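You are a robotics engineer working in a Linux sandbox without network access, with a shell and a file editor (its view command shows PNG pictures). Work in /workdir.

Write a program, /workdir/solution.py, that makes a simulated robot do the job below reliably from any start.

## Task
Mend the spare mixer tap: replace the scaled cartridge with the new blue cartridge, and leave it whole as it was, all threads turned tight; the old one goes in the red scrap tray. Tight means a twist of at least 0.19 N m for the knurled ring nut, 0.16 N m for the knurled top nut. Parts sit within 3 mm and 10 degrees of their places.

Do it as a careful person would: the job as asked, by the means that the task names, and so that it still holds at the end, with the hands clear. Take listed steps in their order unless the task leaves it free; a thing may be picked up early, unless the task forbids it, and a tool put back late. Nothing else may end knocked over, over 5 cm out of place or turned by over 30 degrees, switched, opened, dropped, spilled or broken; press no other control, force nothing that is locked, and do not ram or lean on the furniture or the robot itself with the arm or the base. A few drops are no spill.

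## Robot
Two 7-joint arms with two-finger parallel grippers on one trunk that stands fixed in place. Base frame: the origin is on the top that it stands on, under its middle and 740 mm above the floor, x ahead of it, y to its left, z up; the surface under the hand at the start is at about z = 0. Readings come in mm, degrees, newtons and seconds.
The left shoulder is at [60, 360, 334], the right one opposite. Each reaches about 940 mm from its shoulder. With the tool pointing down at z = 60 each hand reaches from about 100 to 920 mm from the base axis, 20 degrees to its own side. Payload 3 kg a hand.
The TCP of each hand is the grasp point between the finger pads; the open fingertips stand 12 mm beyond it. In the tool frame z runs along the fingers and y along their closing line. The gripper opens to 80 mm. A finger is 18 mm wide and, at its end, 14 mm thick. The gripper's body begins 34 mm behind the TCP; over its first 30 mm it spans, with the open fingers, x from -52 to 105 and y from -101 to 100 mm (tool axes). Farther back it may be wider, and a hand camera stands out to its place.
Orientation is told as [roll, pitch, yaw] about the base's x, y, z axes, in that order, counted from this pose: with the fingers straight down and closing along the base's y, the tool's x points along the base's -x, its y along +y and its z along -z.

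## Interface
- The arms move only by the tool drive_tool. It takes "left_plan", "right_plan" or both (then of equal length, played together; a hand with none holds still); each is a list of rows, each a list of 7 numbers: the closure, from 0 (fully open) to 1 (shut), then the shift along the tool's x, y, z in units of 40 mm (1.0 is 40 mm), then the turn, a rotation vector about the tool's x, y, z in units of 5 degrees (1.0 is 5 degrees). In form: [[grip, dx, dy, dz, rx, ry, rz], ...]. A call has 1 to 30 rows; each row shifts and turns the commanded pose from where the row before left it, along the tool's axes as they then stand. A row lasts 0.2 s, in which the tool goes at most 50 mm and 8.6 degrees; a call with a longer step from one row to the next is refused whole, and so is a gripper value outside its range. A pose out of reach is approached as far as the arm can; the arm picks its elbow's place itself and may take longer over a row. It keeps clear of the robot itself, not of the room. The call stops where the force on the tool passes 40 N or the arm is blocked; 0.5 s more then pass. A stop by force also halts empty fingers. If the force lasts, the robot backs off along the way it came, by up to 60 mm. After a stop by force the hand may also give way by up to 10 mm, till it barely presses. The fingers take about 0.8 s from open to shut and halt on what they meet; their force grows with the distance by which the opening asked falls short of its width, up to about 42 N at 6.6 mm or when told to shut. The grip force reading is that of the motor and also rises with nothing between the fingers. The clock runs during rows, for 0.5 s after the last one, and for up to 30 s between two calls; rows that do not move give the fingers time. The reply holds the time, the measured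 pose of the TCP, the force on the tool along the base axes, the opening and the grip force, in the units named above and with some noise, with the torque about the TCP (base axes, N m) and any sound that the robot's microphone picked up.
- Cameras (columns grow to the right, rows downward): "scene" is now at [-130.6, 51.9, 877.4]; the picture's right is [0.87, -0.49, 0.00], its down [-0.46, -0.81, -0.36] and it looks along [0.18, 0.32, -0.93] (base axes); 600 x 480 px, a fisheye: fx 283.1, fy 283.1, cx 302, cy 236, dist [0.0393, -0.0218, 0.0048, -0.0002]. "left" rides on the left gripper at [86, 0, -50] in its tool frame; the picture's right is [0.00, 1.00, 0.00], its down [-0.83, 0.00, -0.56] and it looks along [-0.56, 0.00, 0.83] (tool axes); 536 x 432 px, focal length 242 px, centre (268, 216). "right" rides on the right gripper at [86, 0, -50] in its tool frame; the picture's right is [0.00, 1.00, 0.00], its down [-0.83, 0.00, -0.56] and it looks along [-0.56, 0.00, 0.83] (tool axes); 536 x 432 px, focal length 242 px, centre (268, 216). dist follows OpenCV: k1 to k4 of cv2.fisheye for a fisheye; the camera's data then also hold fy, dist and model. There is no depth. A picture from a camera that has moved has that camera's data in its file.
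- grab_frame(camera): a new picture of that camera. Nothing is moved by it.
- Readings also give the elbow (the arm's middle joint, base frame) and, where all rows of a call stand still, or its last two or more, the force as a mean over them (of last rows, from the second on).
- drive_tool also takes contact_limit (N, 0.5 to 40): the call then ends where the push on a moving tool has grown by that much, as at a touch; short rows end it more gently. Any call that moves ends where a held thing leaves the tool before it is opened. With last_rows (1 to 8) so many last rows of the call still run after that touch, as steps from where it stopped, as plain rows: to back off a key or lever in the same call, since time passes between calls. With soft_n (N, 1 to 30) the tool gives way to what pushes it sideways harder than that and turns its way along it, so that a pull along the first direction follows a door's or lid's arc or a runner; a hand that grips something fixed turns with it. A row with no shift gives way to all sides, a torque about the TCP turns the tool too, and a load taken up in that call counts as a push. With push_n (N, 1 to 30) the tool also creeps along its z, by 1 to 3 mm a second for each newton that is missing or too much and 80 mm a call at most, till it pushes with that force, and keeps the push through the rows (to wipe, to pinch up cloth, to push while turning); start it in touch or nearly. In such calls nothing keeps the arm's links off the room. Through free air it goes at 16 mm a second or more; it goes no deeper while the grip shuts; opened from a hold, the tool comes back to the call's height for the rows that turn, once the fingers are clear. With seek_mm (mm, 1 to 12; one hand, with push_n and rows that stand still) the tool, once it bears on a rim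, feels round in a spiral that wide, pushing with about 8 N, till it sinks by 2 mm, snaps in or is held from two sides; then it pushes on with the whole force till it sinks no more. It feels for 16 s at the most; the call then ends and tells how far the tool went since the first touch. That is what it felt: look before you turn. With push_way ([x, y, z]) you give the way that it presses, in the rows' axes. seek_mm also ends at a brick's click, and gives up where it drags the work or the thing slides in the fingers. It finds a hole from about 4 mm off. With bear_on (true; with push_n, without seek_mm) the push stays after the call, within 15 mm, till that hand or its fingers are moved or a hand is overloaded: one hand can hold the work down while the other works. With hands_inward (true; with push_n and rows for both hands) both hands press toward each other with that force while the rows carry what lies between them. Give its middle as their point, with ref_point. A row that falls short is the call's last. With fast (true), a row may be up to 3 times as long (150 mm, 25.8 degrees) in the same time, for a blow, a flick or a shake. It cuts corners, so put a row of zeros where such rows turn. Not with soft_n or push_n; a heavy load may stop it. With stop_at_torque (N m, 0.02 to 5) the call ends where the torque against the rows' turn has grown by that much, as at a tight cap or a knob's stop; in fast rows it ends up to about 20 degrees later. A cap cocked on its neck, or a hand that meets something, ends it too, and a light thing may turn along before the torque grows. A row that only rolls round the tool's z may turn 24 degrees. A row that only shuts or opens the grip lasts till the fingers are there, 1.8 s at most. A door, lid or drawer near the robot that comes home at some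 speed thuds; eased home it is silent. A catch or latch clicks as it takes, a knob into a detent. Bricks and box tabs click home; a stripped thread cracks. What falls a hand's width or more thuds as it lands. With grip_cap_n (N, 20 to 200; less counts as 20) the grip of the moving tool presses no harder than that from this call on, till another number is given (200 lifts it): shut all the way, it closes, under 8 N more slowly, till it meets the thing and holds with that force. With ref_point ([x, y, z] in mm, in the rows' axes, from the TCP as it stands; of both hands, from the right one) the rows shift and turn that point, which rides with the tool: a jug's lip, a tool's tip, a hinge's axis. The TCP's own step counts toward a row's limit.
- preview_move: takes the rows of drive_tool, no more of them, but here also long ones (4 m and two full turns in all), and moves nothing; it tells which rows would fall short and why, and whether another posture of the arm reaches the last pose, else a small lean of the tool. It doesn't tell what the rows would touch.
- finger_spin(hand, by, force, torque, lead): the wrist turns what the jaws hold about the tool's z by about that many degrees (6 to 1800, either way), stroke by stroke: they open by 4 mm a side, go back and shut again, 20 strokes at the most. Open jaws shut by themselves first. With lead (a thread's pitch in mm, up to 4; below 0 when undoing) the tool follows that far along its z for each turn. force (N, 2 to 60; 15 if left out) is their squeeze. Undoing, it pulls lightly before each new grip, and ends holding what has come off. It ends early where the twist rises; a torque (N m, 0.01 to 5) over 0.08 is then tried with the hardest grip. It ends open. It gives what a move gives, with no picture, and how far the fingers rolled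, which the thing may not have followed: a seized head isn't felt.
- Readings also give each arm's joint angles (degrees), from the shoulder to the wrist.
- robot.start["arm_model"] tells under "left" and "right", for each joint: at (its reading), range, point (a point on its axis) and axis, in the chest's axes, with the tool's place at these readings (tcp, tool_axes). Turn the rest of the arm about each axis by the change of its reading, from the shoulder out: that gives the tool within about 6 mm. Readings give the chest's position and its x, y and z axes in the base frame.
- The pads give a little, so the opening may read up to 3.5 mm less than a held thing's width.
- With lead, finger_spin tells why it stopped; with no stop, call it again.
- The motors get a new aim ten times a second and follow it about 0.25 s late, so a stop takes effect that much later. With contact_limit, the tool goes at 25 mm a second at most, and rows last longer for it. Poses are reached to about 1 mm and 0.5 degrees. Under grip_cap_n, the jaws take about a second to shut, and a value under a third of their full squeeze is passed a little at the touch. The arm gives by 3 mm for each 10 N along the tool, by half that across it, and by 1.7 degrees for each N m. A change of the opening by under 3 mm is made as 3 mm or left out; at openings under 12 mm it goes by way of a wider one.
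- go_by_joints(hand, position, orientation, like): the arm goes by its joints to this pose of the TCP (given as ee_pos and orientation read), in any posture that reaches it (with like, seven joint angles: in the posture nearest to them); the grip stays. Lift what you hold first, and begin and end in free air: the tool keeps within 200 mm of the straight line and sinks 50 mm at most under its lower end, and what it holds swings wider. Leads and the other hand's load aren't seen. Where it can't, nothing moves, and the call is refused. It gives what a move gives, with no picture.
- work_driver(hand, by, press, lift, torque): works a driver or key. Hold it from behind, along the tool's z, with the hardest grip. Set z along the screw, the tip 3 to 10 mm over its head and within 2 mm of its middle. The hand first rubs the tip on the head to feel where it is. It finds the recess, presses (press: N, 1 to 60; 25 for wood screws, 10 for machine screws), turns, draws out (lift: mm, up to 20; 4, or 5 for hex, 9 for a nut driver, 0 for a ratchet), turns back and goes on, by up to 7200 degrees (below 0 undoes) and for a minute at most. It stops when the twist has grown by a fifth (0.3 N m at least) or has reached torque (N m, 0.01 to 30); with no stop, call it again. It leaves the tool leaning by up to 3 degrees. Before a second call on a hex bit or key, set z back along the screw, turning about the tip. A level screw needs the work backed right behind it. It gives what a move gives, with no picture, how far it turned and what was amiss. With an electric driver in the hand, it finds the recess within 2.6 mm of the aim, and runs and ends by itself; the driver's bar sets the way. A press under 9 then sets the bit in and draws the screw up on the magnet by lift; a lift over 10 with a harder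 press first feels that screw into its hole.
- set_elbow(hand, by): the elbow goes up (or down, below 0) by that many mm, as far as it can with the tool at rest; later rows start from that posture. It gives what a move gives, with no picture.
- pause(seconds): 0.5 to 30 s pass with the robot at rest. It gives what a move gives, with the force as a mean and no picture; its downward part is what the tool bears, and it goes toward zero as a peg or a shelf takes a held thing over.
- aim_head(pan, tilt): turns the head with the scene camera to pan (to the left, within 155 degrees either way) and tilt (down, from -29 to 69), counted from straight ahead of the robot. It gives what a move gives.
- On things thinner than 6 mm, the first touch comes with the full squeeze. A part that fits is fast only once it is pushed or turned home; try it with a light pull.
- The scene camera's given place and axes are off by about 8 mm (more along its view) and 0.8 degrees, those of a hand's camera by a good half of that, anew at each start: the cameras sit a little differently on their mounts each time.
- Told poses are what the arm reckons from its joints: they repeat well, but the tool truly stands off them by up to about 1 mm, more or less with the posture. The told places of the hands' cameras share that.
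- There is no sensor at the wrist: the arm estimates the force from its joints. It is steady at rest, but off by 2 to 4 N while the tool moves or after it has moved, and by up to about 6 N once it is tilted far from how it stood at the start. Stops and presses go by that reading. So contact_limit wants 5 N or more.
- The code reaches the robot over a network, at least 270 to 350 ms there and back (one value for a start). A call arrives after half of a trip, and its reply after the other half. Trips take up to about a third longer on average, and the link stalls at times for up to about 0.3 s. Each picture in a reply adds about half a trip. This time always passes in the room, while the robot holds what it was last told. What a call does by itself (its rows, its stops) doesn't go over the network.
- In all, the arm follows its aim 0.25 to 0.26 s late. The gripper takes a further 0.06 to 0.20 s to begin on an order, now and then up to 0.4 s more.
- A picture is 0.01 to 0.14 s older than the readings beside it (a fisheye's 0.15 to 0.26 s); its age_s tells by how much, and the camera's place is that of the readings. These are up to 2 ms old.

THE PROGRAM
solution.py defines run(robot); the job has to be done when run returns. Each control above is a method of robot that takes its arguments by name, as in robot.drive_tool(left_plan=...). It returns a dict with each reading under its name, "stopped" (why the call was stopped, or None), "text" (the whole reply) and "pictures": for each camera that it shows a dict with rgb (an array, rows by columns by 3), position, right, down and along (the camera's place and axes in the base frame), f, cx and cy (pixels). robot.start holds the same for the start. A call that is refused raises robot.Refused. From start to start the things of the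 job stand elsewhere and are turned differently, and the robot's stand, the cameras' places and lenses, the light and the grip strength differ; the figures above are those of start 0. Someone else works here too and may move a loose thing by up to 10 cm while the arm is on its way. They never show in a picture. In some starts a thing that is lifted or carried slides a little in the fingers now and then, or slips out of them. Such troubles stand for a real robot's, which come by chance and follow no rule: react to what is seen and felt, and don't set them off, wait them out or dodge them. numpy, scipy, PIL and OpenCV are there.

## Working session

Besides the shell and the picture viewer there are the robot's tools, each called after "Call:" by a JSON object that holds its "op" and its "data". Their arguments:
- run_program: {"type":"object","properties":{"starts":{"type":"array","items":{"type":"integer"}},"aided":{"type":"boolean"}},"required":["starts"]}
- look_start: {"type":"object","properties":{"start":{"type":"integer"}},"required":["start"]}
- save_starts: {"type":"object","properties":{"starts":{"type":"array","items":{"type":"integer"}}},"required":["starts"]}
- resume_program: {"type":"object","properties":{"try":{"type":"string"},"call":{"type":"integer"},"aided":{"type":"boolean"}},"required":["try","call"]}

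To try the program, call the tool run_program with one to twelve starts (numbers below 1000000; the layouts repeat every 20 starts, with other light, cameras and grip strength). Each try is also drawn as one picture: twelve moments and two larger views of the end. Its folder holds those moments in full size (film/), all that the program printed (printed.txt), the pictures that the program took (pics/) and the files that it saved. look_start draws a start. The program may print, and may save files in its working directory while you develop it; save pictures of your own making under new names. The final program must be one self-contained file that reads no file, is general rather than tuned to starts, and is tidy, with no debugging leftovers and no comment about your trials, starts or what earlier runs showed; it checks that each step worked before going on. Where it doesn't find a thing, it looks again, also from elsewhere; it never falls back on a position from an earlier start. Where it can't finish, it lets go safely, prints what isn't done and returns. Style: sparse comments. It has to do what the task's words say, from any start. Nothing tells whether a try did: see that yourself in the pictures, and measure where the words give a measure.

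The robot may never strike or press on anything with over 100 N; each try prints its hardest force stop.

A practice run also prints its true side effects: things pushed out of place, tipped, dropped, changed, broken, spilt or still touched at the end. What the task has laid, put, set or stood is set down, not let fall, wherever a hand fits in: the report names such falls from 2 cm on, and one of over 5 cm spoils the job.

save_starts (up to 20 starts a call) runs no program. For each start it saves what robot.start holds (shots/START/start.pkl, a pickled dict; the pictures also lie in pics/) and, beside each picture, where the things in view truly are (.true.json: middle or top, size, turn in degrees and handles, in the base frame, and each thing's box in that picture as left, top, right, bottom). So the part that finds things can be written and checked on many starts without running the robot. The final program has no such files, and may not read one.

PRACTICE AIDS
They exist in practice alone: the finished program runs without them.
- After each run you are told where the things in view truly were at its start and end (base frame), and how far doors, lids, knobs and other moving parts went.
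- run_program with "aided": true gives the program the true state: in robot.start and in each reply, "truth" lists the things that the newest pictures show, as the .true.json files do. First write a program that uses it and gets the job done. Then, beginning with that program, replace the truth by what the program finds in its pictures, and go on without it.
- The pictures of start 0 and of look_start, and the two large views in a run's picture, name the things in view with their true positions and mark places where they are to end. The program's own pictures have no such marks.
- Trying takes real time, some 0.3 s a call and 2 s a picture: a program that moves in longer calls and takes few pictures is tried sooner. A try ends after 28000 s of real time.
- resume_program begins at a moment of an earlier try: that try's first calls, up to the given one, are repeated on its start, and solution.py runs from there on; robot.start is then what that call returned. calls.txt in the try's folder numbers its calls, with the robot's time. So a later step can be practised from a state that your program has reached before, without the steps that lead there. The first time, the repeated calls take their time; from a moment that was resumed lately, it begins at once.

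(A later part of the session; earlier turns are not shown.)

```bash
cd /workdir && cat src/p5_parts.py && cat src/p4_bench.py
```

```text
class Part:
    """A part of the tap. Heights in the tap are those of its foot; the others count from its foot.

    rims: the circles (radius, height) that show on it; hollow: the radius of the opening in its foot;
    grip, width: where and how wide it is held; entry: where it starts to go onto the tap; rest: where
    it then comes to lie; seat: where it is home; probe: the opening with which the fingertips feel its top."""

    def __init__(self, name, rims, height, hollow, grip, width, entry, rest, seat, probe, extra=()):
        self.name, self.height, self.width = name, height, width
        self.entry, self.rest, self.seat, self.probe = entry, rest, seat, probe
        self.form = rims, hollow, grip, list(extra)
        self.pose = self.grasp = None
        self.sure = self.fallen = False
        self.raised = 0.0
        self.pitches = (0,) if extra else (0, 90, 180) if hollow else (0, 90)
        self.lie(0)
        self.held(0, 0)

    def lie(self, pitch):
        """Take the shape that it has upright (0), on its side (90) or upside down (180)."""
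        rims, hollow, grip, extra = self.form
        radius, shoulder = rims[0][0], rims[1][1]
        waist = shoulder / 2 if hollow else grip
        self.pitch, self.middle = pitch, Z * {0: waist, 90: radius, 180: self.height - waist}[pitch]
        self.grip = max(radius if pitch == 90 else grip, 17) if pitch else grip

        def laid(pieces):
            return [(piece - Z * waist) @ rot(Y * pitch).T + self.middle for piece in pieces]

        self.pieces = laid([drum(radius, 0, rims[-1][1]), drum(7, 0, self.height)] + extra)
        self.outline = laid([drum(radius, 0, shoulder)])
        if pitch == 90:
            self.flats = self.outline = self.outline + laid([] if hollow else [drum(rims[2][0], shoulder, rims[2][1]), drum(4.8, rims[2][1], 61)])
        else:
            rims = [rims[1], rims[0], (hollow, 0)] + rims[2:] if pitch else rims
            self.flats = laid([drum(r, z, z) for r, z in rims])
            self.outline += self.flats[1:]

    def held(self, turn, lean):
        """Take it as held by a hand that is turned and leant so against it."""
        self.turn = tool(turn, lean).T
        self.offset = self.turn @ -Z * self.grip

    def carried(self):
        """Its points in the axes of the tool that holds it."""
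        points = np.concatenate([np.linspace(piece.mean(0), piece, 4).reshape(-1, 3) for piece in self.pieces])
        return points[::3] @ self.turn.T + self.offset


def cartridge(name):
    return Part(name, [(17.3, 0), (17.3, 33), (12.5, 46)], 72, 0, 49, 24.8, 101, 71, 71, 0)


CARTRIDGE = [drum(17.3, 0, 33), drum(12.5, 33, 46)]
CARTRIDGE_TOP = [drum(17.3, 33, 33), drum(12.5, 33, 46)]


def hand_points(opening):
    """Points on the underside of the fingers, the palm, the camera and the wrist, in tool axes."""
    fingers = [[x, side * (opening / 2 + y), z] for x in (-10, 0, 10) for side in (-1, 1)
               for y, z in ((0, 12), (7, 12), (14, 12), (20, -8), (29, -20))]
    palm = [[x, y, z] for x, z in ((-32, -52), (-21, -34), (0, -34), (21, -34), (32, -52)) for y in np.linspace(-103, 103, 19)]
    cameras = [[x, y, z] for x, z in ((-53, -43), (-42, -43), (45, -70), (60, -65), (74, -56), (86, -48), (98, -50), (111, -66))
               for y in (-17, 0, 17)]
    wrist = [heading(a) * r - Z * z for a in range(0, 360, 20) for r, z in ((48, 100), (65, 170), (70, 250))]
    return np.array(fingers + palm + cameras + wrist, float)


def stereo(first, second):
    """Points on the edges that two pictures, taken side by side, both show."""
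    (place, axes), (other, _) = first.pose, second.pose
    right = unit(other - place)
    down = unit(np.cross(axes[:, 2], right))
    rays = np.dstack([(np.indices(first.size).T - first.centre) / first.f, np.ones(first.size[::-1])])
    rays = rays @ [right, down, np.cross(right, down)]
    pictures, good = [], True
    for view in (first, second):
        pixels = view.project(view.pose[0] + rays * 100)
        picture = np.clip((view.sample(view.log, pixels) - np.median(view.log)) * 90 + 150, 0, 255)
        pictures.append(np.pad(picture.astype(np.uint8), ((0, 0), (64, 0), (0, 0))))
        good &= cv2.erode(view.sample(view.clear, pixels), np.ones((9, 9))) > 0.99
    shift = cv2.StereoSGBM_create(0, 64, 5, 600, 2400, 1, 31, 15, 80, 1).compute(*pictures)[:, 64:] / 16
    slope = ndimage.gaussian_filter(pictures[0][:, 64:].astype(np.float32), (1.2, 1.2, 0), order=(0, 1, 0))
    good &= (shift > 5) & (np.abs(slope).max(2) > 2) & (np.arange(first.size[0]) - shift > 6)
    points = place + rays[good] * (first.f * np.linalg.norm(other - place) / shift[good, None])
    return points[(points[:, 2] > -15) & (cKDTree(first.body).query(points)[0] > 110)]


class Bench:
    """Heights of what stands on the bench: known things, what stereo pairs show, and all that hides the bare bench."""

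    LOW, HIGH, CELL, LAYER = np.array([-100.0, -560.0]), np.array([750.0, 860.0]), 5.0, 10.0

    def __init__(self):
        self.shape = ((self.HIGH - self.LOW) / self.CELL).astype(int)
        self.xy = np.moveaxis(np.indices(self.shape), 0, -1) * self.CELL + self.LOW
        self.votes, self.solid = np.zeros((2, 30, *self.shape), np.float32)
        self.things, self.maps = {}, {}
        self.seen = self.tall = np.zeros(self.shape, np.float32)

    def cells(self, points):
        return tuple(np.moveaxis(np.clip(np.round((points[..., :2] - self.LOW) / self.CELL).astype(int), 0, self.shape - 1), -1, 0))

    def widen(self, image, margin):
        return cv2.dilate(image, (disc(margin / self.CELL) > 0).astype(np.uint8))

    def measure(self, first, second):
        points = stereo(first, second)
        points = points[((points[:, :2] > self.LOW) & (points[:, :2] < self.HIGH)).all(1)]
        layers = np.clip(np.round(points[:, 2] / self.LAYER), 0, len(self.solid) - 1).astype(int)
        np.add.at(self.solid, (layers, *self.cells(points)), ((points - first.pose[0]) ** 2).sum(1) / first.f ** 2)

    def carve(self, view):
        bare = view.bare.astype(np.float32)
        weight = 0.4 if np.mean(view.rgb[view.bare].max(1, initial=0) > 240) > 0.1 else 1.0
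        place, axes = view.pose
        K = np.array([[view.f, 0, view.centre[0]], [0, view.f, view.centre[1]], [0, 0, 1]])
        for layer, votes in enumerate(self.votes):
            corner = at(self.LOW, layer * self.LAYER) - place
            if corner[2] < -60:
                warp = K @ axes.T @ np.array([Y * self.CELL, X * self.CELL, corner]).T
                ahead = (self.xy - place[:2]) @ axes[:2, 2] + corner[2] * axes[2, 2] > 30
                seen = cv2.warpPerspective(bare, warp, tuple(self.shape[::-1]), flags=cv2.INTER_LINEAR | cv2.WARP_INVERSE_MAP)
                votes += weight * ahead * (seen > 0.9)

    def footprint(self, piece):
        cells = (piece[:, 1::-1] - self.LOW[::-1]) / self.CELL
        mask = np.zeros(self.shape, np.uint8)
        return cv2.fillConvexPoly(mask, cv2.convexHull(np.round(cells * 16).astype(np.int32)), 1, shift=4)

    def conclude(self, feet):
        """Work out the heights of all that was seen, apart from the known things and the arms' feet."""
        for foot in feet:
            self.put(str(foot), [piece + at(foot, 0) for piece in FOOT])
            self.votes[2:, np.linalg.norm(self.xy - foot[:2], axis=2) < 190] = 1
        known = np.max([self.footprint(piece) for pieces in self.things.values() for piece in pieces], axis=0)
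        carved = np.cumprod(self.votes < 1, axis=0).sum(0) * self.LAYER * (1 - self.widen(known, 25))
        solid = (ndimage.uniform_filter(self.solid, 3) > 5.5) & (self.solid > 10)
        tops = ((solid.T * np.arange(1, len(solid) + 1)).T.max(0) * self.LAYER * (1 - self.widen(known, 12))).astype(np.float32)
        near = self.widen(tops, 20)
        self.seen = np.maximum(np.where(near > 0, np.minimum(carved, near + 10), carved), tops * (tops > 50)).astype(np.float32)
        self.tall = self.widen(tops * (self.xy[..., 0] > 150), 30)
        self.maps = {}

    def put(self, name, pieces):
        self.things[name] = pieces
        self.maps = {}

    def heights(self, margin, without=None):
        """The height of what stands within margin of each cell; a margin below 0 discounts the blur of what was seen."""
        if (margin, without) not in self.maps:
            heights = self.seen if margin > 0 else np.maximum(-self.widen(-self.seen, -margin) - 10, 0)
            for name, pieces in self.things.items():
                for piece in pieces if name != without else []:
                    heights = np.maximum(heights, self.footprint(piece) * np.float32(piece[:, 2].max()))
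            self.maps[margin, without] = self.widen(heights, max(margin, 0))
        return self.maps[margin, without]

    def under(self, points, margin, without=None):
        return self.heights(margin, without)[self.cells(points)]

    def headroom(self, points):
        """The least height of each set of points above the tall things round the bench."""
        return np.min(points[..., 2] - self.tall[self.cells(points)], axis=-1)

    def room(self, points, margin, without=None):
        """The least height of each set of points above what stands within margin of them."""
        under = self.under(points, margin, without)
        return np.min(points[..., 2] - np.where(under > 0, under, -12.0), axis=-1)


FOOT = [drum(85, 0, 300), box(-160, 0, -100, 100, 0, 140)]
TRAY_SHELL = [box(-57.5, 57.5, -47.5, 47.5, 0, 4)] + [box(x, x, -47.5, 47.5, 0, 25) for x in (-55, 55)] + [
    box(-57.5, 57.5, y, y, 0, 25) for y in (-45, 45)]
TAP = BOARD + [box(-12, 32, -70, 70, 0, 20), box(20, 137, -13, 13, 0, 82), drum(29, 0, 96)]
```

```bash
cd /workdir && sed -n 1,520p src/p6_job.py
```

```text
class Workplace:
    """The two arms and what is known of the bench: looking round, and travelling over it."""

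    PARKED = [-140, 15, 0, 110, 0, 55, 0]

    def __init__(self, robot):
        self.robot = robot
        self.left, self.right = self.arms = [Arm(robot, "left"), Arm(robot, "right")]
        self.left.pair = self.right.pair = self.arms
        self.worker = self.right
        self.bench = Bench()
        self.nut = Part("top nut", [(12, 0), (11.6, 12.6)], 15, 3.3, 14, 23.3, 143, 137.4, 133, 0)
        self.lever = Part("lever", [(18.5, 0), (18.6, 14.3), (17.3, 16.3)], 16.3, 5, 14.5, 37.4, 143, 117, 117, 16,
                          [np.r_[BAR, BAR - Z * 6]])
        self.dome = Part("dome", [(25.7, 0), (25, 20.3), (13.8, 27)], 27, 24, 22, 50.5, 107, 90.3, 89, 30)
        self.ring = Part("ring nut", [(23.2, 0), (23, 15), (13.3, 15.3)], 15, 20, 14.5, 45.7, 104, 97, 92, 37)
        self.old, self.new = cartridge("old cartridge"), cartridge("new cartridge")

    def station(self, arm, azimuth, radius=430, z=400):
        """Two pictures, side by side, from high over the bench."""
        arm.swing(at(arm.shoulder + heading(azimuth) * radius, z), azimuth, 25, 380)
        first = arm.look()
        arm.move(arm.aim_p + arm.aim_R[:, 1] * 35)
        return first, arm.look()

    def park_left(self):
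        self.left.swing(at(self.left.shoulder + heading(125) * 520, 380), 125, 0, 330)
        self.left.take_posture(self.PARKED)

    def use(self, arm):
        """Bring this arm out, with the other one out of its way."""
        left, right = self.arms
        if arm is left and self.worker is right:
            self.straighten(right)
            right.move(at(right.aim_p, max(right.aim_p[2], 240)))
            right.swing(at(right.shoulder + heading(45) * 560, 380), 45, 0, 380)
            right.take_posture(right.posture(at(right.shoulder + heading(20) * 470, 400), 20))
            left.take_posture(left.posture(at(left.shoulder + heading(125) * 520, 380), 125))
        elif arm is right and self.worker is left:
            self.park_left()
        self.worker = arm
        return arm

    def seek(self, views, find, name):
        """What find makes of the views; till it finds its thing, more are taken from elsewhere."""
        left, right = self.arms
        for arm, azimuth, radius in ((right, 52, 540), (right, 25, 540), (left, 20, 380), (left, -25, 380), (left, 55, 380)):
            found = find()
            if found is not None:
                return found
            pair = self.station(self.use(arm), azimuth, radius, 380)
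            views.append(pair[0])
        raise Failed(f"the {name} was not found")

    def survey(self):
        """Find the tap, the tray and the new cartridge, and map all else that stands on the bench."""
        left, right = self.arms
        pairs = [self.station(right, 10)] + [self.station(left, azimuth) for azimuth in (-40, 0, 35, 70)]
        self.park_left()
        pairs += [self.station(right, azimuth) for azimuth in (38, 66)]
        views = [first for first, _ in pairs]
        for arm in self.arms:
            calibrate(arm, views)

        def tap():
            rough, score = spot(views, "wood", 15, 58, 35, at([330, 100], 0), 300)
            note("wood", score)
            if score < 0.1:
                return None
            azimuth = bearing(rough - self.use(right).shoulder)
            right.swing(at(right.shoulder + heading(55) * 500, 300), azimuth - 85, 0, 300)
            for twist in (-175, -90, 0, 88):
                right.swing(at(rough, 230), azimuth - twist, 0, 230)
                views.append(right.look())
            pose = find_tap(views[-4:], rough)
            return None if pose is None else refine(self.arms, views, pose)

        def tray():
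            rough, score = spot(views, "red", 10, 55, 35)
            pose, share = locate(views, TRAY, "red", [np.r_[rough, yaw] for yaw in (0, 45, 90, 135)], [10, 10, 0, 30], (10, 6, 3, 2))
            note("red", score, share)
            return pose if score > 0.25 and share > 0.12 else None

        def new():
            rough, score = spot(views, "blue", 25, 17, 22)
            note("blue", score)
            return locate(views, CARTRIDGE_TOP, "blue", [np.r_[rough, 0]], [8, 8, 0, 0], (6, 4, 2))[0] if score > 0.25 else None

        self.tap = self.seek(views, tap, "tap")
        self.axis, self.spout = at(self.tap, 0), self.tap[3]
        self.azimuth = bearing(self.axis - right.shoulder)
        self.tray, self.new.pose = self.seek(views, tray, "tray"), self.seek(views, new, "new cartridge")
        for view in views:
            self.bench.carve(view)
        for pair in pairs:
            self.bench.measure(*pair)
        for name, pieces, pose in (("tap", TAP, self.tap), ("tray", TRAY_SHELL, self.tray), (self.new.name, self.new.pieces, self.new.pose)):
            self.bench.put(name, placed(pieces, pose))
        self.bench.conclude([arm.shoulder for arm in self.arms])
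        self.chart_tap(self.nut)

    def chart_tap(self, top):
        """Map the tap with all its parts up to this one."""
        pieces = [drum(26, 0, 148), box(0, 100, -14, 14, 0, 130)] if top in (self.nut, self.lever) else [drum(26, 0, 143)]
        self.bench.put("spindle", placed(pieces, self.tap) if top else [])

    def floor(self, places):
        """The height of the board or the tray's floor at these places, else that of the bench."""
        board, tray = (self.bench.footprint(*placed(pieces, pose)) for pieces, pose in ((BOARD, self.tap), (TRAY, self.tray)))
        return np.maximum(17.0 * board, 4.0 * tray)[self.bench.cells(places)]

    def lack(self, arm, poses, margin):
        """How much higher the hand and its load must go to pass through these poses."""
        points = hand_points(arm.opening)
        if arm.load:
            points = np.r_[points, arm.load.carried()]
        points = np.concatenate([points @ R.T + p for p, R in poses])
        forearm = np.concatenate([arm.forearm(p, R) for p, R in poses])
        return max(0.0, 15 - self.bench.room(points, margin), 15 - self.bench.headroom(forearm), 85 - points[:, 2].min())

    def straighten(self, arm):
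        """Bring an elbow that has strayed sideways back over the arm's line."""
        elbow = arm.chain(arm.q)[3][3] - arm.shoulder
        if abs(np.cross(heading(bearing(arm.p - arm.shoulder)), elbow)[2]) < 50:
            return
        for _ in range(4):
            goal = arm.posture(arm.aim_p, arm.yaw, arm.lean, spare=2)
            if goal is None:
                return
            lack = self.lack(arm, [arm.chain(q)[:2] for q in np.linspace(arm.q, goal, 15)], 25)
            if not lack:
                try:
                    return arm.take_posture(goal)
                except self.robot.Refused:
                    lack = 40
            arm.move(arm.aim_p + Z * min(lack + 20, 120))

    def course(self, arm, p, yaw, lean, variant=0):
        """Poses that lead to a goal over all that stands on the bench and clear of the robot, or None."""
        if arm.posture(p, yaw, lean) is None:
            return None
        along, first = arm.route(p, yaw, lean), arm.route(p, yaw, lean, 0)
        routes = sorted([along, first], key=len) + [arm.route(p, yaw, lean, share) for share in (1, 0.5)]
        for poses in routes[variant:] + routes[:variant]:
            need = ndimage.maximum_filter1d([pose[0][2] + self.lack(arm, [pose], 20) for pose in poses], 3)
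            heights = np.minimum(np.maximum.accumulate(need), np.maximum.accumulate(need[::-1])[::-1])
            poses = [(at(place, z), R) for (place, R), z in zip(poses, heights)] + [(p, tool(yaw, lean))]
            if arm.can(poses):
                return poses
        return None

    def reaches(self, arm, p, yaw, lean=0.0):
        return self.course(arm, p, yaw, lean) is not None

    def go(self, arm, p, yaw, lean=0.0):
        if gap(arm.aim_p, p) < 3 and abs(wrap(arm.yaw - yaw)) + abs(arm.lean - lean) < 3 and arm.move(p, yaw, lean):
            return
        for attempt in range(4):
            self.straighten(arm)
            poses = self.course(arm, p, yaw, lean, attempt)
            if poses and arm.follow(poses[:-1]):
                self.straighten(arm)
                if arm.follow(poses[-1:]):
                    return
            note("go", str(poses is None), _extra(arm.reply)[:150])
            if poses:
                arm.retrace(poses)
            else:
                self.make_room(arm)
        raise Unreached("the arm did not get where it was sent")

    def make_room(self, arm):
        """Go up and toward the middle of the arm's reach, as far as the robot's own body allows."""
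        middle = arm.shoulder + heading(45 if arm is self.right else 0) * 520
        for rise, way in ((30, 80), (0, 80), (0, 30), (40, 0)):
            p = arm.aim_p + Z * rise + unit(at(middle - arm.p, 0)) * way
            poses = [(at(place, p[2] + self.lack(arm, [(p, arm.aim_R)], 20)), arm.aim_R) for place in (arm.aim_p, p)]
            if arm.can(poses):
                return arm.follow(poses)

    def views_of(self, place, count=2, aside=0.0, levels=((150, 0), (200, 0), (170, 35), (240, 35), (300, 20))):
        """Pictures of a place from straight above it, or so far aside, each with the hand turned another way."""
        arm = self.worker
        if not arm.load:
            arm = self.use(self.right if gap(place, self.right.shoulder) < 790 else self.left)
            arm.open(80)
        views, used = [], []
        azimuth = bearing(place[:3] - arm.shoulder)
        for z, lean in levels:
            lean = arm.lean if arm.load else lean
            for twist in (0, -90, 80, -45, 40, -170, -130):
                yaw = azimuth - twist
                p = at(place[:3] - tool(yaw, lean) @ (View.PLACE - X * aside), z)
                if all(abs(wrap(yaw - other)) > 35 for other in used) and len(views) < count:
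                    if not self.lack(arm, [(p, tool(yaw, lean))], 10) and self.reaches(arm, p, yaw, lean):
                        try:
                            self.go(arm, p, yaw, lean)
                        except Unreached:
                            continue
                        views.append(arm.look())
                        used.append(yaw)
        return views


class Handler(Workplace):
    """Finding loose parts, picking them up and standing them down."""

    ROOMY, NARROW = (20, 15, 10, 5), (0, -5, -10)

    def mark(self, part, pose):
        part.pose = pose
        self.bench.put(part.name, [] if pose is None else placed(part.pieces, pose))

    def sightings(self, views, part, reach):
        """Poses within reach of its last one in which the views may show a part as it lies now, each with its score."""
        near, yaws = part.pose, np.arange(0, 360, 10) if part.pitch == 90 else part.pose[3:]
        grid, scores = likeness(views, part.flats, near, reach, yaws)
        taken = self.bench.under(grid, part.width * 0.3, part.name) > self.floor(grid) + 3
        score, found = scores.max(0) - 0.3 * taken, []
        peaks = np.argwhere(score == ndimage.maximum_filter(score, 15))
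        for i, j in sorted(peaks, key=lambda peak: -score[tuple(peak)])[:4]:
            start = np.r_[grid[i, j], self.floor(grid[i, j]), yaws[scores[:, i, j].argmax()]]
            pose, share = locate(views, part.outline, None, [start], [3, 3, 0, 6 * (part.pitch == 90)], (6, 4, 2))
            top = placed([drum(10, 30, 33) - X * 30 * (part.pitch == 90)], pose)[0]
            blue = max(view.sample(colour(view, "blue"), view.project(top)).mean() for view in views)
            if (blue > 0.3) == (part is self.new):
                found.append((share + score[i, j], pose, part.pitch))
        return found

    def spy(self, views, part, reach=125, any_way=False):
        """The pose of a part within reach of where it was last, or None; with any_way it may have tipped over."""
        was, found = part.pitch, []
        for pitch in part.pitches if any_way else [was]:
            part.lie(pitch)
            faint = 0.25 * (part is self.ring and pitch == 180)
            found += [(score + faint + 0.15 * (gap(pose, part.pose) < 6) * (not any_way), pose, pitch)
                      for score, pose, pitch in self.sightings(views, part, reach)]
        found.sort(key=lambda entry: -entry[0])
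        note("spy", part, views, found)
        if not found or found[0][0] < 0.65:
            return part.lie(was)
        _, pose, pitch = found[0]
        part.lie(pitch)
        if part is self.lever:
            pose[3], share = bar_angle(views, pose, range(0, 360, 5))
            note("bar", part, views, pose, share)
        elif pitch == 90 and part.height < 50:
            pose[3] = part.pose[3] + wrap(pose[3] - part.pose[3], 180)
        return pose

    def search(self, part):
        """Find a part from above: where it was last, and then round about and however it may lie; gives the views."""
        views, last = [], part.pose
        for shift in [None] * (not part.fallen) + [[0, 0], [0, 130], [0, -130], [120, 0], [-120, 0]]:
            if shift is None:
                close = self.views_of(last)
                pose = self.spy(close, part) if close else None
            else:
                part.fallen, part.pose = True, last
                views += self.views_of(last[:3] + at(shift, 0), 1, 0, ((230, 30), (280, 20), (230, 0)))
                pose = self.spy(views, part, 180 + 60 * any(shift), True) if views else None
            if pose is not None and (part.fallen or gap(pose, last) > 30):
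                self.mark(part, pose)
                close = self.views_of(pose, 2, 45 * part.fallen)
                views += close
                pose = self.spy(close or views, part, 25, part.fallen)
                if pose is not None and part.fallen and not part.pitch:
                    part.pose, close = pose, self.views_of(pose) or views
                    pose = self.spy(close, part, 10)
            if pose is not None:
                if part is self.new and not part.pitch:
                    pose[3] = lug_angle(close or views, pose)
                    note("lug", part, close, pose, 0)
                if part.fallen or gap(pose, last) > 4:
                    part.grasp = None
                part.sure, part.fallen = True, False
                self.mark(part, pose)
                return close or views
        raise Failed(f"the {part.name} was not found")

    def grasps(self, arm, p, part, yaws, leans=(0,), margins=ROOMY):
        """The yaws and leans in which the open hand has room at p, the roomiest and most upright first."""
        points, options = hand_points(part.width + 16), []
        azimuth = bearing(p - arm.shoulder)
        for lean in leans:
            for yaw in yaws:
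                hand = points @ tool(yaw, lean).T + p
                margin = next((m for m in margins if self.bench.room(hand, m, part.name) > (5 if m > 0 else 1)), None)
                if margin is not None and self.bench.headroom(arm.forearm(p, tool(yaw, lean))) > 5 and arm.posture(p, yaw, lean) is not None:
                    options.append((margin - 0.5 * abs(lean) - 0.02 * abs(wrap(yaw - azimuth)), yaw, lean))
        return sorted(options, reverse=True)

    def goals(self, arm, part, turn, lean):
        """Poses of the tool, turned and leant so against a part, that put it where it belongs; the best first."""
        if part is self.old:
            spots = sorted(([x, y, 0] for x in (-26, -13, 0, 13, 26) for y in (-16, 0, 16)), key=np.linalg.norm)
            points = part.carried()
            for margin in (20, 10, 5):
                for p in spots @ rot(Z * self.tray[3]).T + at(self.tray, 4 + part.grip):
                    yaws = [yaw for yaw in self.tray[3] + np.arange(0, 360, 22.5)
                            if self.bench.under(points @ tool(yaw, lean).T + p, 5, part.name).max() <= 4]
                    for _, yaw, _ in self.grasps(arm, p, part, yaws, [lean], [margin])[:6]:
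                        yield p, yaw
            return
        p = at(self.axis, part.rest + part.grip)
        yaws = {self.lever: [self.spout + turn], self.new: [self.spout + 90 + turn]}.get(part, [])
        if part is not self.lever:
            yaws += [bearing(p - arm.shoulder) - twist for twist in (92, 2, -45, 45, -90, 135, -135, 180)]
        for yaw in yaws:
            if arm.posture(p, yaw, lean) is not None:
                yield p, yaw

    def choose_grasp(self, part, margins=ROOMY):
        """The arm, yaw and lean with which a part can be taken and brought where it belongs, or None."""
        p, facing = part.pose[:3] + Z * part.grip, part.pose[3]
        turns = np.arange(0, 360, 7.5)
        if part is self.lever or part.pitch:
            turns = turns[np.abs(wrap(turns, 180)) <= 40 * (not part.pitch)]
        for arm in (self.right, self.left):
            options = self.grasps(arm, p, part, facing + turns, (0, 15, -15, 30, -30, 42, -42), margins)
            if part is self.new:
                keyed = lambda yaw, lean: arm.posture(at(self.axis, 120), self.spout + 90 + yaw - facing, lean) is not None
                options = sorted(((worth + 7 * keyed(yaw, lean), yaw, lean) for worth, yaw, lean in options), reverse=True)
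            if part.grasp and part.grasp[0] is arm:
                options = self.grasps(arm, p, part, [part.grasp[1]], [part.grasp[2]], (5, 0)) + options
            goals = {}
            for _, yaw, lean in options[:80]:
                key = (lean, yaw if part is self.lever or part.pitch else 0)
                if key not in goals:
                    part.held(yaw - facing, lean)
                    goals[key] = next(self.goals(arm, part, yaw - facing, lean), None)
                if goals[key] and self.reaches(self.use(arm), p, yaw, lean):
                    return arm, yaw, lean
        return None

    def shut(self, arm, part, force=200):
        arm.drive(arm.jaws(0), grip_cap_n=force)
        return abs(arm.opening - part.width) < 2.5

    def hold(self, arm, part, pose):
        """Note that the arm holds the part that stood in this pose."""
        part.offset, part.turn = arm.R.T @ (pose[:3] - arm.p) * [1, 0, 1], arm.R.T @ rot(Z * pose[3])
        arm.load, part.sure, part.fallen, part.raised = part, False, False, 0.0
        self.mark(part, None)
        note("hold", part, arm)

    def seize(self, arm, part, yaw, lean):
        """Come down on a part, take hold and lift it a little; false where it was not there to be held."""
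        p, above = part.pose[:3] + Z * part.grip, arm.aim_p
        if not arm.feel(p + Z * 3, 5, 9):
            arm.settle(p, yaw, lean)
            if self.shut(arm, part):
                self.hold(arm, part, part.pose)
                if arm.feel(p + Z * 25, 5, 25):
                    arm.open(part.width + 14)
                    raise Failed(f"the {part.name} is stuck")
                return True
            arm.open(min(arm.opening + 20, 80) if arm.opening > part.width else part.width + 16)
        arm.move(above)
        return False

    def pick(self, arm, part, yaw, lean):
        """Go over a part, see that it is still there, and take it; false where it is not."""
        self.use(arm).open(part.width + 16)
        self.go(arm, part.pose[:3] + Z * (part.grip + 60), yaw, lean)
        seen = self.spy([arm.look()], part)
        if seen is not None:
            off, turned = gap(seen, part.pose), abs(wrap(seen[3] - part.pose[3]))
            if off > 6 or part is not self.nut and not part.pitch and (off > 2 or turned > 4 or not part.grasp):
                self.mark(part, seen)
            if off < 6 and turned < 8 and self.seize(arm, part, yaw, lean):
                return True
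        part.sure = False
        return False

    def draw_out(self, part, margins):
        """Move a hemmed-in cartridge to a free place, holding it high up by its spindle; false where there is no way."""
        usual = part.grip, part.width
        for hold in ((62, 9.5), (73, 6)) if part in (self.old, self.new) and not part.pitch else ():
            try:
                part.grip, part.width = hold
                choice = self.choose_grasp(part, margins)
                if choice is None:
                    continue
                arm, _, lean = choice
                part.grip, part.width = usual
                part.held(0, lean)
                p, yaw = self.parking(arm, part, lean)
                part.grip, part.width = hold
                note("draw_out", part.name, hold, margins, p)
                if self.pick(arm, part, *choice[1:]):
                    self.places[part] = at(p, part.grip), yaw
                    self.lay_aside(arm, part)
                part.sure, part.grasp = False, None
                return True
            finally:
                part.grip, part.width = usual
        return False

    def take(self, part):
        """Pick a part up from the bench, upright; gives the arm that holds it."""
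        for _ in range(10):
            if not part.sure or part is self.nut:
                self.search(part)
            if part.pitch and part is not self.old:
                self.stand_up(part)
                continue
            for margins in (self.ROOMY, self.NARROW):
                choice = self.choose_grasp(part, margins)
                if choice or self.draw_out(part, margins):
                    break
            else:
                raise Failed(f"the {part.name} cannot be reached")
            note("choice", part.name, margins, str(choice and choice[1:]))
            if choice and self.pick(choice[0], part, *choice[1:]):
                return choice[0]
        raise Failed(f"the {part.name} could not be picked up")

    def free_place(self, arm, part, leans=(0.0,)):
        """The tool's pose that puts a part on a free place near the tap, with room for the hand in these leans, or None."""
        bench, fingers = self.bench, hand_points(part.width + 16)
        touch, low = (-(points @ tool(0, leans[0]).T)[:, 2].min() for points in (part.carried(), fingers))
        if low > touch + 10:
            return None
        free = bench.heights(part.width / 2 + 5, part.name)[::2, ::2] == 0
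        places = bench.xy[::2, ::2][free]
        cost = np.linalg.norm(places - self.axis[:2], axis=1)
        cost += 3 * np.maximum(215 - np.linalg.norm(places - self.left.shoulder[:2], axis=1), 0)
        reach = np.linalg.norm(places - arm.shoulder[:2], axis=1)
        cost += 9 * np.maximum((430 if arm is self.right else 300) - reach, 0) + 9 * np.maximum(reach - 730, 0)
        toward = (places - arm.shoulder[:2]) / reach[:, None]
        cost += 3 * np.maximum(130 - np.abs(toward @ [-arm.shoulder[1], arm.shoulder[0]]), 0)
        cost[places[:, 0] > 570] = np.inf
        order = np.argsort(cost)[:1200]
        places, cost = np.c_[places[order], np.full(len(order), max(touch, low + 1.5))], cost[order]
        yaws = np.arange(0, 360, 15)
        costs = np.full((len(yaws), len(places)), np.inf)
        for row, yaw in zip(costs, yaws):
            turns = [tool(yaw, lean) for lean in leans]
            hand = places[:, None] + np.concatenate([fingers @ R.T for R in turns])
            foot = places[:, None] + part.carried() @ turns[0].T
            clear = np.min([bench.headroom(arm.forearm(places, R)) for R in turns], axis=0) > 20
            for margin in (8, 15, 25):
                bare = bench.under(foot, min(margin + 4, 18), part.name).max(1) == 0
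                fits = clear & bare & (bench.room(hand, margin, part.name) > 5)
                row[fits] = cost[fits] - 3 * margin
        for _ in range(400):
            row, column = np.unravel_index(costs.argmin(), costs.shape)
            if not np.isfinite(costs[row, column]):
                break
            p, yaw = places[column], yaws[row]
            if all(arm.posture(p, yaw, lean) is not None for lean in leans):
                poses = self.course(arm, p, yaw, leans[0])
                if poses and (len(leans) == 1 or arm.can(poses[::4] + [(p, tool(yaw, lean)) for lean in leans])):
                    return p, yaw
            costs[np.ix_(np.abs(wrap(yaws - yaw)) < 20, np.linalg.norm(places - p, axis=1) < 22)] = np.inf
        return None

    def parking(self, arm, part, lean):
        place = self.free_place(arm, part, [lean])
        if place is None:
            raise Failed(f"there is no room for the {part.name}")
        return place

    def share_out(self):
        """Choose a place on the bench for each part that comes off, the largest first."""
        self.bench.put("scrap", placed([box(-45, 45, -35, 35, 0, 78)], self.tray))
        self.places = {}
        for part in (self.lever, self.dome, self.ring, self.nut):
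            p, yaw = self.places[part] = self.parking(self.right, part, 0)
            fingers = box(-10, 10, -part.width / 2 - 22, part.width / 2 + 22, 0, 1)
            self.bench.put(f"place of {part.name}", placed(part.pieces + [fingers], np.r_[at(p, 0), yaw]))
        self.bench.put("scrap", [])

    def touch_down(self, arm, part, p):
        """Lower the held part till it stands at p; false where something else was in the way."""
        above = arm.aim_p
        note("carry", part, arm)
        if arm.feel(p + Z * (16 if part is self.lever else 10), 5, 9) or not arm.feel(p - Z * 7, 1.5):
            arm.move(above)
            return False
        note("down", part, arm, p)
        self.mark(part, np.r_[at(arm.p + arm.R @ part.offset, self.floor(p)), bearing(arm.R @ part.turn[:, 0])])
        return True

    def set_down(self, arm, part, p, yaw):
        if not self.touch_down(arm, part, p):
            return False
        arm.open(part.width + 14)
        part.grasp = (arm, yaw, arm.lean)
        arm.move(p + Z * 60)
        seen = self.spy([arm.look()], part, 15)
        part.sure = seen is not None and gap(seen, part.pose) < 6
        return True

    def lay_aside(self, arm, part):
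        self.bench.put(f"place of {part.name}", [])
        for attempt in range(3):
            p, yaw = self.places.pop(part, (None, None))
            if p is None or self.bench.under(p, part.width / 2 + 4) > 0 or not self.grasps(arm, p, part, [yaw], [arm.lean]):
                p, yaw = self.parking(arm, part, arm.lean)
            self.go(arm, p + Z * 60, yaw, arm.lean)
            if self.set_down(arm, part, p, yaw):
                return part.sure or self.search(part)
            self.bench.put(f"in the way of {part.name} {attempt}", [drum(40, 0, 80) + at(p, 0)])
        raise Failed(f"the {part.name} could not be set down")

    def tipping_plans(self, part):
        """Ways to tip a part: the arm, its first grasp, where it takes it again leant (or None), and where it sets it down."""
        p, facing = part.pose[:3] + Z * part.grip, part.pose[3]
        least = 50 if part.pitch == 90 and part.height < 50 else 74 if part.width < 30 else 84
        for arm in (self.right, self.left):
            for angle in [angle for angle in (88, 76, 64, 52) if angle >= least]:
                for first, sense in ((-32, 1), (45, -1), (-20, 1), (30, -1), (0, 1), (15, -1)):
                    turn, last = 180 * (sense > 0), first + sense * angle
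                    yaws = [facing + turn] if part.pitch == 90 else range(0, 360, 20)
                    options = self.grasps(arm, p, part, yaws, [first])[:4] + self.grasps(arm, p, part, yaws, (0, 15, -15, 30, -30))[:8]
                    grasp = next((option[1:] for option in options if self.reaches(self.use(arm), p, *option[1:])), None)
```

```bash
cd /workdir && sed -n '521,1200p' src/p6_job.py
```

```text
                    part.held(turn, first)
                    end = grasp and self.free_place(arm, part, [last, 0])
                    if end:
                        part.held(turn, grasp[1])
                        between = None if grasp[1] == first else self.free_place(arm, part, [grasp[1], first])
                        if between or grasp[1] == first:
                            yield arm, turn, grasp, between and (*between, first), (*end, last)

    def stand_up(self, part):
        """Tip a fallen part a quarter turn toward upright: take it with the hand leant one way, set it down leant the other."""
        arm, turn, grasp, between, end = next(self.tipping_plans(part), [None] * 5)
        if arm is None:
            raise Failed(f"the {part.name} has fallen over and cannot be stood up")
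        note("plan", part.name, part.pitch, arm.side, str((turn, grasp, between, end)))
        if part.pitch == 180:
            part.pose[3] = grasp[0] - turn
        if not self.pick(arm, part, *grasp):
            return
        if between:
            p, yaw, lean = between
            self.go(arm, p + Z * 60, yaw, arm.lean)
            if not self.touch_down(arm, part, p):
                return self.lay_aside(arm, part)
            arm.open(part.width + 8)
            arm.move(p + Z * 4)
            arm.move(p + Z * 4, yaw, lean)
            part.sure = False
            if not self.seize(arm, part, yaw, lean):
                return
        p, yaw, lean = end
        self.go(arm, p + Z * 60, yaw, lean)
        if not arm.feel(p + Z * 8, 5, 9):
            arm.feel(p - Z, 1.2)
        note("tumble", arm.p[2] - p[2], arm.force)
        middle = arm.p + arm.R @ (part.offset + part.turn @ part.middle)
        arm.open(part.width + 14)
        arm.move(p + Z * 80)
        part.lie(part.pitch - 90)
        part.fallen = True
        self.mark(part, np.r_[at(middle, 0), yaw - turn])


class Mender(Handler):
    """The work at the tap. A hand's twist is its turn from the line of its arm; it grows as a nut is tightened."""

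    STROKE, TIGHT_END, LOOSE_END = 264.0, 92.0, -172.0

    def over_tap(self, opening, twist=None, height=175):
        arm = self.use(self.right)
        if gap(arm.aim_p, self.axis) > 5 or abs(arm.lean) > 1:
            self.go(arm, at(self.axis, height), self.azimuth - (self.TIGHT_END if twist is None else twist))
        else:
            arm.move(at(self.axis, max(height, arm.aim_p[2])))
        arm.drive(arm.jaws(opening) + (arm.roll(twist - self.twist()) if twist is not None else []))
        return arm

    def twist(self):
        return wrap(self.azimuth - self.right.yaw + 40) - 40

    def standing(self, part, press=7):
        """How high above its seat the fingertips feel a part on the tap, or None where it is not there."""
        arm = self.over_tap(part.probe, height=200 if part in (self.old, self.new) else 175)
        home = part.seat + part.height + 12 + self.level
        if not arm.feel(at(self.axis, home + 6), 5, 9):
            arm.feel(at(self.axis, home - 4), 1.2, 7)
        if arm.p[2] < home - 2.5:
            arm.move(at(self.axis, 175))
            return None
        if press > 7:
            arm.feel(at(self.axis, home - 14), 1.5, press)
            note("press", part, arm)
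        part.raised = arm.p[2] - home
        note("standing", part.name, part.raised)
        arm.move(at(self.axis, max(175, arm.p[2] + 15)))
        return part.raised

    def feel_tap(self):
        """Find the tap's axis by gripping the top nut from two sides, and its height by touching it."""
        nut, self.level = self.nut, 0.0
        arm = self.over_tap(nut.width + 14, self.TIGHT_END - 90)
        for twist in (self.TIGHT_END - 90, self.TIGHT_END):
            arm.move(at(self.axis, 160))
            arm.move(arm.aim_p, self.azimuth - twist)
            arm.settle(at(self.axis, nut.seat + nut.grip + 0.5), self.azimuth - twist)
            if not self.shut(arm, nut):
                raise Failed("the top nut was missed")
            arm.drive(arm.still(4))
            across = arm.R[:, 1] * [1, 1, 0]
            self.axis = self.axis + across * (across @ (arm.p - self.axis))
            arm.open(nut.width + 14)
        self.level = self.standing(nut) or 0.0
        note("axis", self.axis - self.tap[:3])

    def regrip(self, part, z, twist, force=200):
        """Let go of a part on the tap, turn the hand to this twist and take hold again."""
        arm = self.right
        rows = arm.jaws(part.width + 12) + arm.rows([(at(self.axis, z), tool(arm.yaw))]) + arm.roll(twist - self.twist())
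        arm.settle(at(self.axis, z), self.azimuth - twist, 0, rows)
        if not self.shut(arm, part, force):
            raise Failed(f"the {part.name} was missed")

    def unscrew(self, part, strokes):
        """Undo a nut; from so many strokes on, try with a light pull whether it has come off."""
        pitch, z = (1.0, 147.3) if part is self.nut else (1.5, 110.8)
        advance = pitch * self.STROKE / 360
        arm = self.over_tap(part.width + 12, self.TIGHT_END)
        for stroke in range(1, 12):
            self.regrip(part, z, self.TIGHT_END)
            arm.drive(arm.roll(-self.STROKE, -advance) + arm.still(2))
            if stroke >= strokes:
                before = arm.p[2]
                arm.drive(arm.rows([(arm.aim_p + Z * 3, arm.aim_R)]) + arm.still(3))
                if arm.p[2] - before > 2.0 and not arm.feel(arm.aim_p + Z * 14, 4, 10):
                    return self.hold(arm, part, np.r_[arm.p - Z * part.grip, 0])
            z = min(z + advance, part.rest + part.grip) if part is self.nut else z
        raise Failed(f"the {part.name} does not come off")

    def lever_angle(self):
        """The bearing of the lever, seen from straight above the tap."""
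        self.over_tap(80)
        views = self.views_of(self.axis, 3 if self.lever.fallen else 2, 0, ((235, 0), (280, 0)))
        angles = self.spout + (np.arange(0, 360, 4) if self.lever.fallen else np.arange(-12, 13, 3))
        angle, share = bar_angle(views, at(self.axis, self.lever.seat + self.lever.raised - 2), angles)
        note("bar", self.lever, None, np.r_[0, 0, 0, angle], share)
        return angle if share > 0.3 else self.spout

    def lift_off(self, part):
        """Take hold of a part that lies loose or is pushed onto the tap, and draw it up."""
        arm, yaw, lean = self.use(self.right), self.azimuth - self.TIGHT_END, 0
        facing = self.spout + 90 if part is not self.lever else self.lever_angle() if part.fallen else self.spout
        self.mark(part, np.r_[at(self.axis, part.seat + part.raised), facing])
        if part is self.lever:
            yaw = next(yaw for yaw in facing + np.array([0, 180]) if arm.posture(at(self.axis, 150), yaw) is not None)
        elif part is not self.dome:
            self.chart_tap(None)
            arm, yaw, lean = self.choose_grasp(part) or (arm, yaw, lean)
        self.go(self.use(arm), at(self.axis, 175 + part.raised), yaw, lean)
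        arm.open(part.width + 14)
        if not self.seize(arm, part, yaw, lean):
            raise Failed(f"the {part.name} was missed")

    def clear_tap(self, arm, part):
        self.chart_tap({self.nut: self.lever, self.lever: self.dome, self.dome: self.ring, self.ring: self.new}.get(part))
        arm.move(at(arm.aim_p, part.grip + (118 if part in (self.old, self.new) else 158)))
        if arm is self.right and abs(arm.lean) < 1 and self.twist() < -100:
            arm.drive(arm.roll(-40 - self.twist()))

    def fell_on_tap(self, part):
        """After a drop: true where the part is on the tap, else it is looked for."""
        note("dropped", part, self.worker)
        self.worker.move(at(self.worker.aim_p, max(self.worker.aim_p[2], 120)))
        if not part.pitch and gap(part.pose, self.axis) < 130 and self.standing(part) is not None:
            self.chart_tap(part)
            return True
        self.search(part)
        return False

    def remove(self, part, strokes=0):
        """Take a part off the tap and stand it on the bench."""
        for _ in range(4):
            try:
                if part in (self.nut, self.ring):
                    self.unscrew(part, strokes)
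                else:
                    self.lift_off(part)
                self.clear_tap(self.worker, part)
                return self.lay_aside(self.worker, part)
            except Dropped:
                strokes = 1
                if not self.fell_on_tap(part):
                    return
        raise Failed(f"the {part.name} keeps slipping")

    def find_tray(self, views):
        """Correct the tray's pose by new pictures; true where it has stayed in its place."""
        rough, score = spot(views, "red", 10, 55, 35, self.tray, 130)
        starts = [self.tray] + [np.r_[rough, yaw] for yaw in (0, 45, 90, 135)]
        pose, share = locate(views, TRAY, "red", starts, [10, 10, 0, 30], (10, 6, 3, 2))
        note("tray", views, pose, self.tray, score, share)
        stayed = gap(pose, self.tray) < 10
        if share > 0.15:
            self.tray = pose
            self.bench.put("tray", placed(TRAY_SHELL, pose))
        return stayed and share > 0.15

    def bin_old(self, arm):
        old = self.old
        for _ in range(4):
            goal = next((goal for goal in islice(self.goals(arm, old, 0, arm.lean), 80) if self.reaches(arm, *goal, arm.lean)), None)
            if goal is None:
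                self.lay_aside(arm, old)
                arm = self.take(old)
                continue
            p, yaw = goal
            self.go(arm, p + Z * 80, yaw, arm.lean)
            if self.find_tray([arm.look()]) and self.set_down(arm, old, p, yaw):
                return
            self.find_tray(self.views_of(self.tray))
        raise Failed("the old cartridge could not be put in the tray")

    def binned(self):
        return self.old.pose is not None and self.floor(self.old.pose[:3]) == 4

    def scrap(self, inside=True):
        """Draw the old cartridge out, or take it from where it lies, and set it down in the tray."""
        for _ in range(4):
            try:
                if inside:
                    self.lift_off(self.old)
                    self.clear_tap(self.worker, self.old)
                else:
                    self.take(self.old)
                return self.bin_old(self.worker)
            except Dropped:
                inside = self.fell_on_tap(self.old)
            except Failed:
                if self.binned():
                    return
                raise
        raise Failed("the old cartridge keeps slipping")

    def check_tray(self):
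        """See that the old cartridge is still in the tray."""
        self.find_tray(self.search(self.old))
        if not self.binned():
            self.scrap(False)

    def lower(self, arm, part):
        """Lower the held part till it touches; gives how high above its rest it is then."""
        arm.feel(at(arm.aim_p, part.rest + part.grip - 3.5), 2, 7)
        note("lower", part, arm)
        return arm.p[2] - part.grip - part.rest

    def fit_on(self, arm, part):
        """Put the held part on the tap and let go; false, with the part still held, where it does not go on."""
        turn, lean = arm.yaw - bearing(arm.aim_R @ part.turn[:, 0]), arm.lean
        yaw = next((yaw for p, yaw in self.goals(arm, part, turn, lean) if self.reaches(arm, p, yaw, lean)), None)
        if yaw is None:
            return False
        above = at(self.axis, 113 if part is self.new else 155) - tool(yaw, lean) @ part.offset
        self.go(arm, above + Z * 3, yaw, lean)
        arm.settle(above, yaw, lean)
        note("carry", part, arm)
        height = self.lower(arm, part)
        for _ in range(3):
            if height < 2 or part is self.new and height < 22:
                break
            arm.push(arm.still(2), 8, seek_mm=5)
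            note("seek", part, arm)
            arm.move(arm.aim_p + Z)
            height, before = self.lower(arm, part), height
            if before - height < 1.5:
                break
        for twiddle in (4, -4, 8, -8) if part is self.lever else ():
            if 9 < height < 22:
                arm.move(arm.aim_p + Z * 2, yaw + twiddle)
                height = self.lower(arm, part)
        too_high = height > (9 if part is self.lever else part.entry - part.rest - 3)
        if too_high and not arm.feel(arm.aim_p + Z * 8, 2, 12):
            arm.move(above + Z * 3)
            return False
        part.pose = np.r_[at(self.axis, part.rest + height), arm.yaw - turn]
        arm.open(part.width + 12)
        arm.move(at(arm.aim_p, 175))
        return True

    def seat_cartridge(self):
        """Turn the cartridge, where its lug lies on the tap's rim, till it drops into the slot."""
        new = self.new
        for attempt in range(4):
            height = self.standing(new)
            if height is None or height < 3:
                return height is not None
            new.pose = np.r_[at(self.axis, new.seat + height), new.pose[3]]
            if attempt:
                new.pose[3] = lug_angle(self.views_of(self.axis), new.pose)
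            turn = wrap(self.spout + 90 - new.pose[3])
            arm = self.over_tap(new.width + 12, turn / 2 - 40)
            self.regrip(new, new.pose[2] + new.grip, turn / 2 - 40)
            for twiddle in (0, 11, -11, 22, -22, 33, -33):
                arm.move(at(self.axis, new.pose[2] + new.grip + 2.5))
                arm.drive(arm.roll(twiddle - turn / 2 - 40 - self.twist()))
                if self.lower(arm, new) < 5:
                    break
            arm.open(new.width + 12)
        return False

    def resists(self, twist):
        """Turn on slowly, three times; true where the nut stops the hand with this twist more often than not."""
        arm = self.right
        stops = [not arm.drive(arm.roll(33, 0, 3), stop_at_torque=twist) for _ in range(3)]
        note("torque", str(stops), self.twist())
        return sum(stops) >= 2

    def screw(self, part):
        """Run a nut down briskly, then slowly till it proves tight in two grips running."""
        pitch, strokes, angle, lowest, force, need = (1.0, 5, 264, 147.3, 200, 0.16) if part is self.nut else (1.5, 4, 240, 111.8, 28, 0.19)
        arm, z, proofs = self.over_tap(part.width + 12), part.rest + part.grip, 0
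        for stroke in range(strokes):
            self.regrip(part, z, self.LOOSE_END, force)
            if stroke == 0:
                arm.move(arm.aim_p - Z * 1.5)
            arm.drive(arm.roll(angle, pitch * angle / 360) + arm.still(2))
            z = max(z - pitch * angle / 360, lowest)
        for _ in range(7):
            self.regrip(part, lowest, self.LOOSE_END, force)
            watch = {"stop_at_torque": 0.35} if part is self.ring else {}
            arm.drive(arm.roll(160, 0.3 * pitch, 6 if watch else 10), **watch)
            proofs = proofs + 1 if self.resists(need + 0.08) else 0
            if proofs == 2:
                break
        arm.open(part.width + 12)
        return proofs == 2

    def make_fast(self, part):
        """Bring a part that lies on the tap home, and feel whether it is."""
        if part is self.new:
            return self.seat_cartridge()
        if part in (self.nut, self.ring) and not self.screw(part):
            return False
        height = self.standing(part, 28 if part is self.dome else 7)
        return height is not None and height < 2 and not (part is self.lever and part.fallen)

    def centre_lever(self):
        """Turn the lever, which the tightening drags along within its play, back over the spout."""
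        lever, arm = self.lever, self.right
        for _ in range(2):
            off = wrap(self.lever_angle() - self.spout)
            if abs(off) < 1.7:
                return
            yaw = next(yaw for yaw in self.spout + np.array([0, 180]) if arm.posture(at(self.axis, 150), yaw) is not None)
            self.go(arm, at(self.axis, 175), yaw)
            arm.open(lever.width + 14)
            arm.settle(at(self.axis, lever.seat + lever.grip + 1), yaw)
            if self.shut(arm, lever, 20):
                arm.drive(arm.roll(off, 0, 0.7) + arm.still(2), stop_at_torque=0.4)
            arm.open(lever.width + 14)

    def install(self, part):
        for _ in range(5):
            try:
                arm = self.take(part)
                if not self.fit_on(arm, part):
                    self.lay_aside(arm, part)
                    continue
            except Dropped:
                if not self.fell_on_tap(part):
                    continue
            self.chart_tap(part)
            if self.make_fast(part):
                part.fallen = False
                return self.mark(part, None)
            self.remove(part, 1)
        raise Failed(f"the {part.name} did not go on")

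    def steps(self):
        yield "finding the things of the job", self.survey
        yield "choosing places for the parts", self.share_out
        yield "feeling the tap", self.feel_tap
        for part, strokes in ((self.nut, 5), (self.lever, 0), (self.dome, 0), (self.ring, 4)):
            yield f"taking off the {part.name}", partial(self.remove, part, strokes)
        yield "putting the old cartridge in the tray", self.scrap
        for part in (self.new, self.ring, self.dome, self.lever, self.nut):
            yield f"fitting the {part.name}", partial(self.install, part)
        yield "setting the lever straight", self.centre_lever
        yield "checking the tray", self.check_tray

    def withdraw(self):
        """Set down what is still held, and lift the open hand clear."""
        arm = self.worker
        if arm.load:
            with suppress(Failed, self.robot.Refused):
                self.lay_aside(arm, arm.load)
        with suppress(Failed, self.robot.Refused):
            if arm.load:
                arm.feel(at(arm.aim_p, 5), 3, 7)
        with suppress(Failed, self.robot.Refused):
            arm.open(min(arm.opening + 12, 80))
            arm.move(at(arm.aim_p, max(arm.aim_p[2], 220)))


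def run(robot):
    mender = Mender(robot)
    steps = list(mender.steps())
    try:
        while steps:
            steps[0][1]()
            steps.pop(0)
        print("The tap is mended.")
    except (Failed, robot.Refused) as trouble:
        print(f"Stopped: {trouble}. Not done:", "; ".join(name for name, _ in steps))
    finally:
        mender.withdraw()
```

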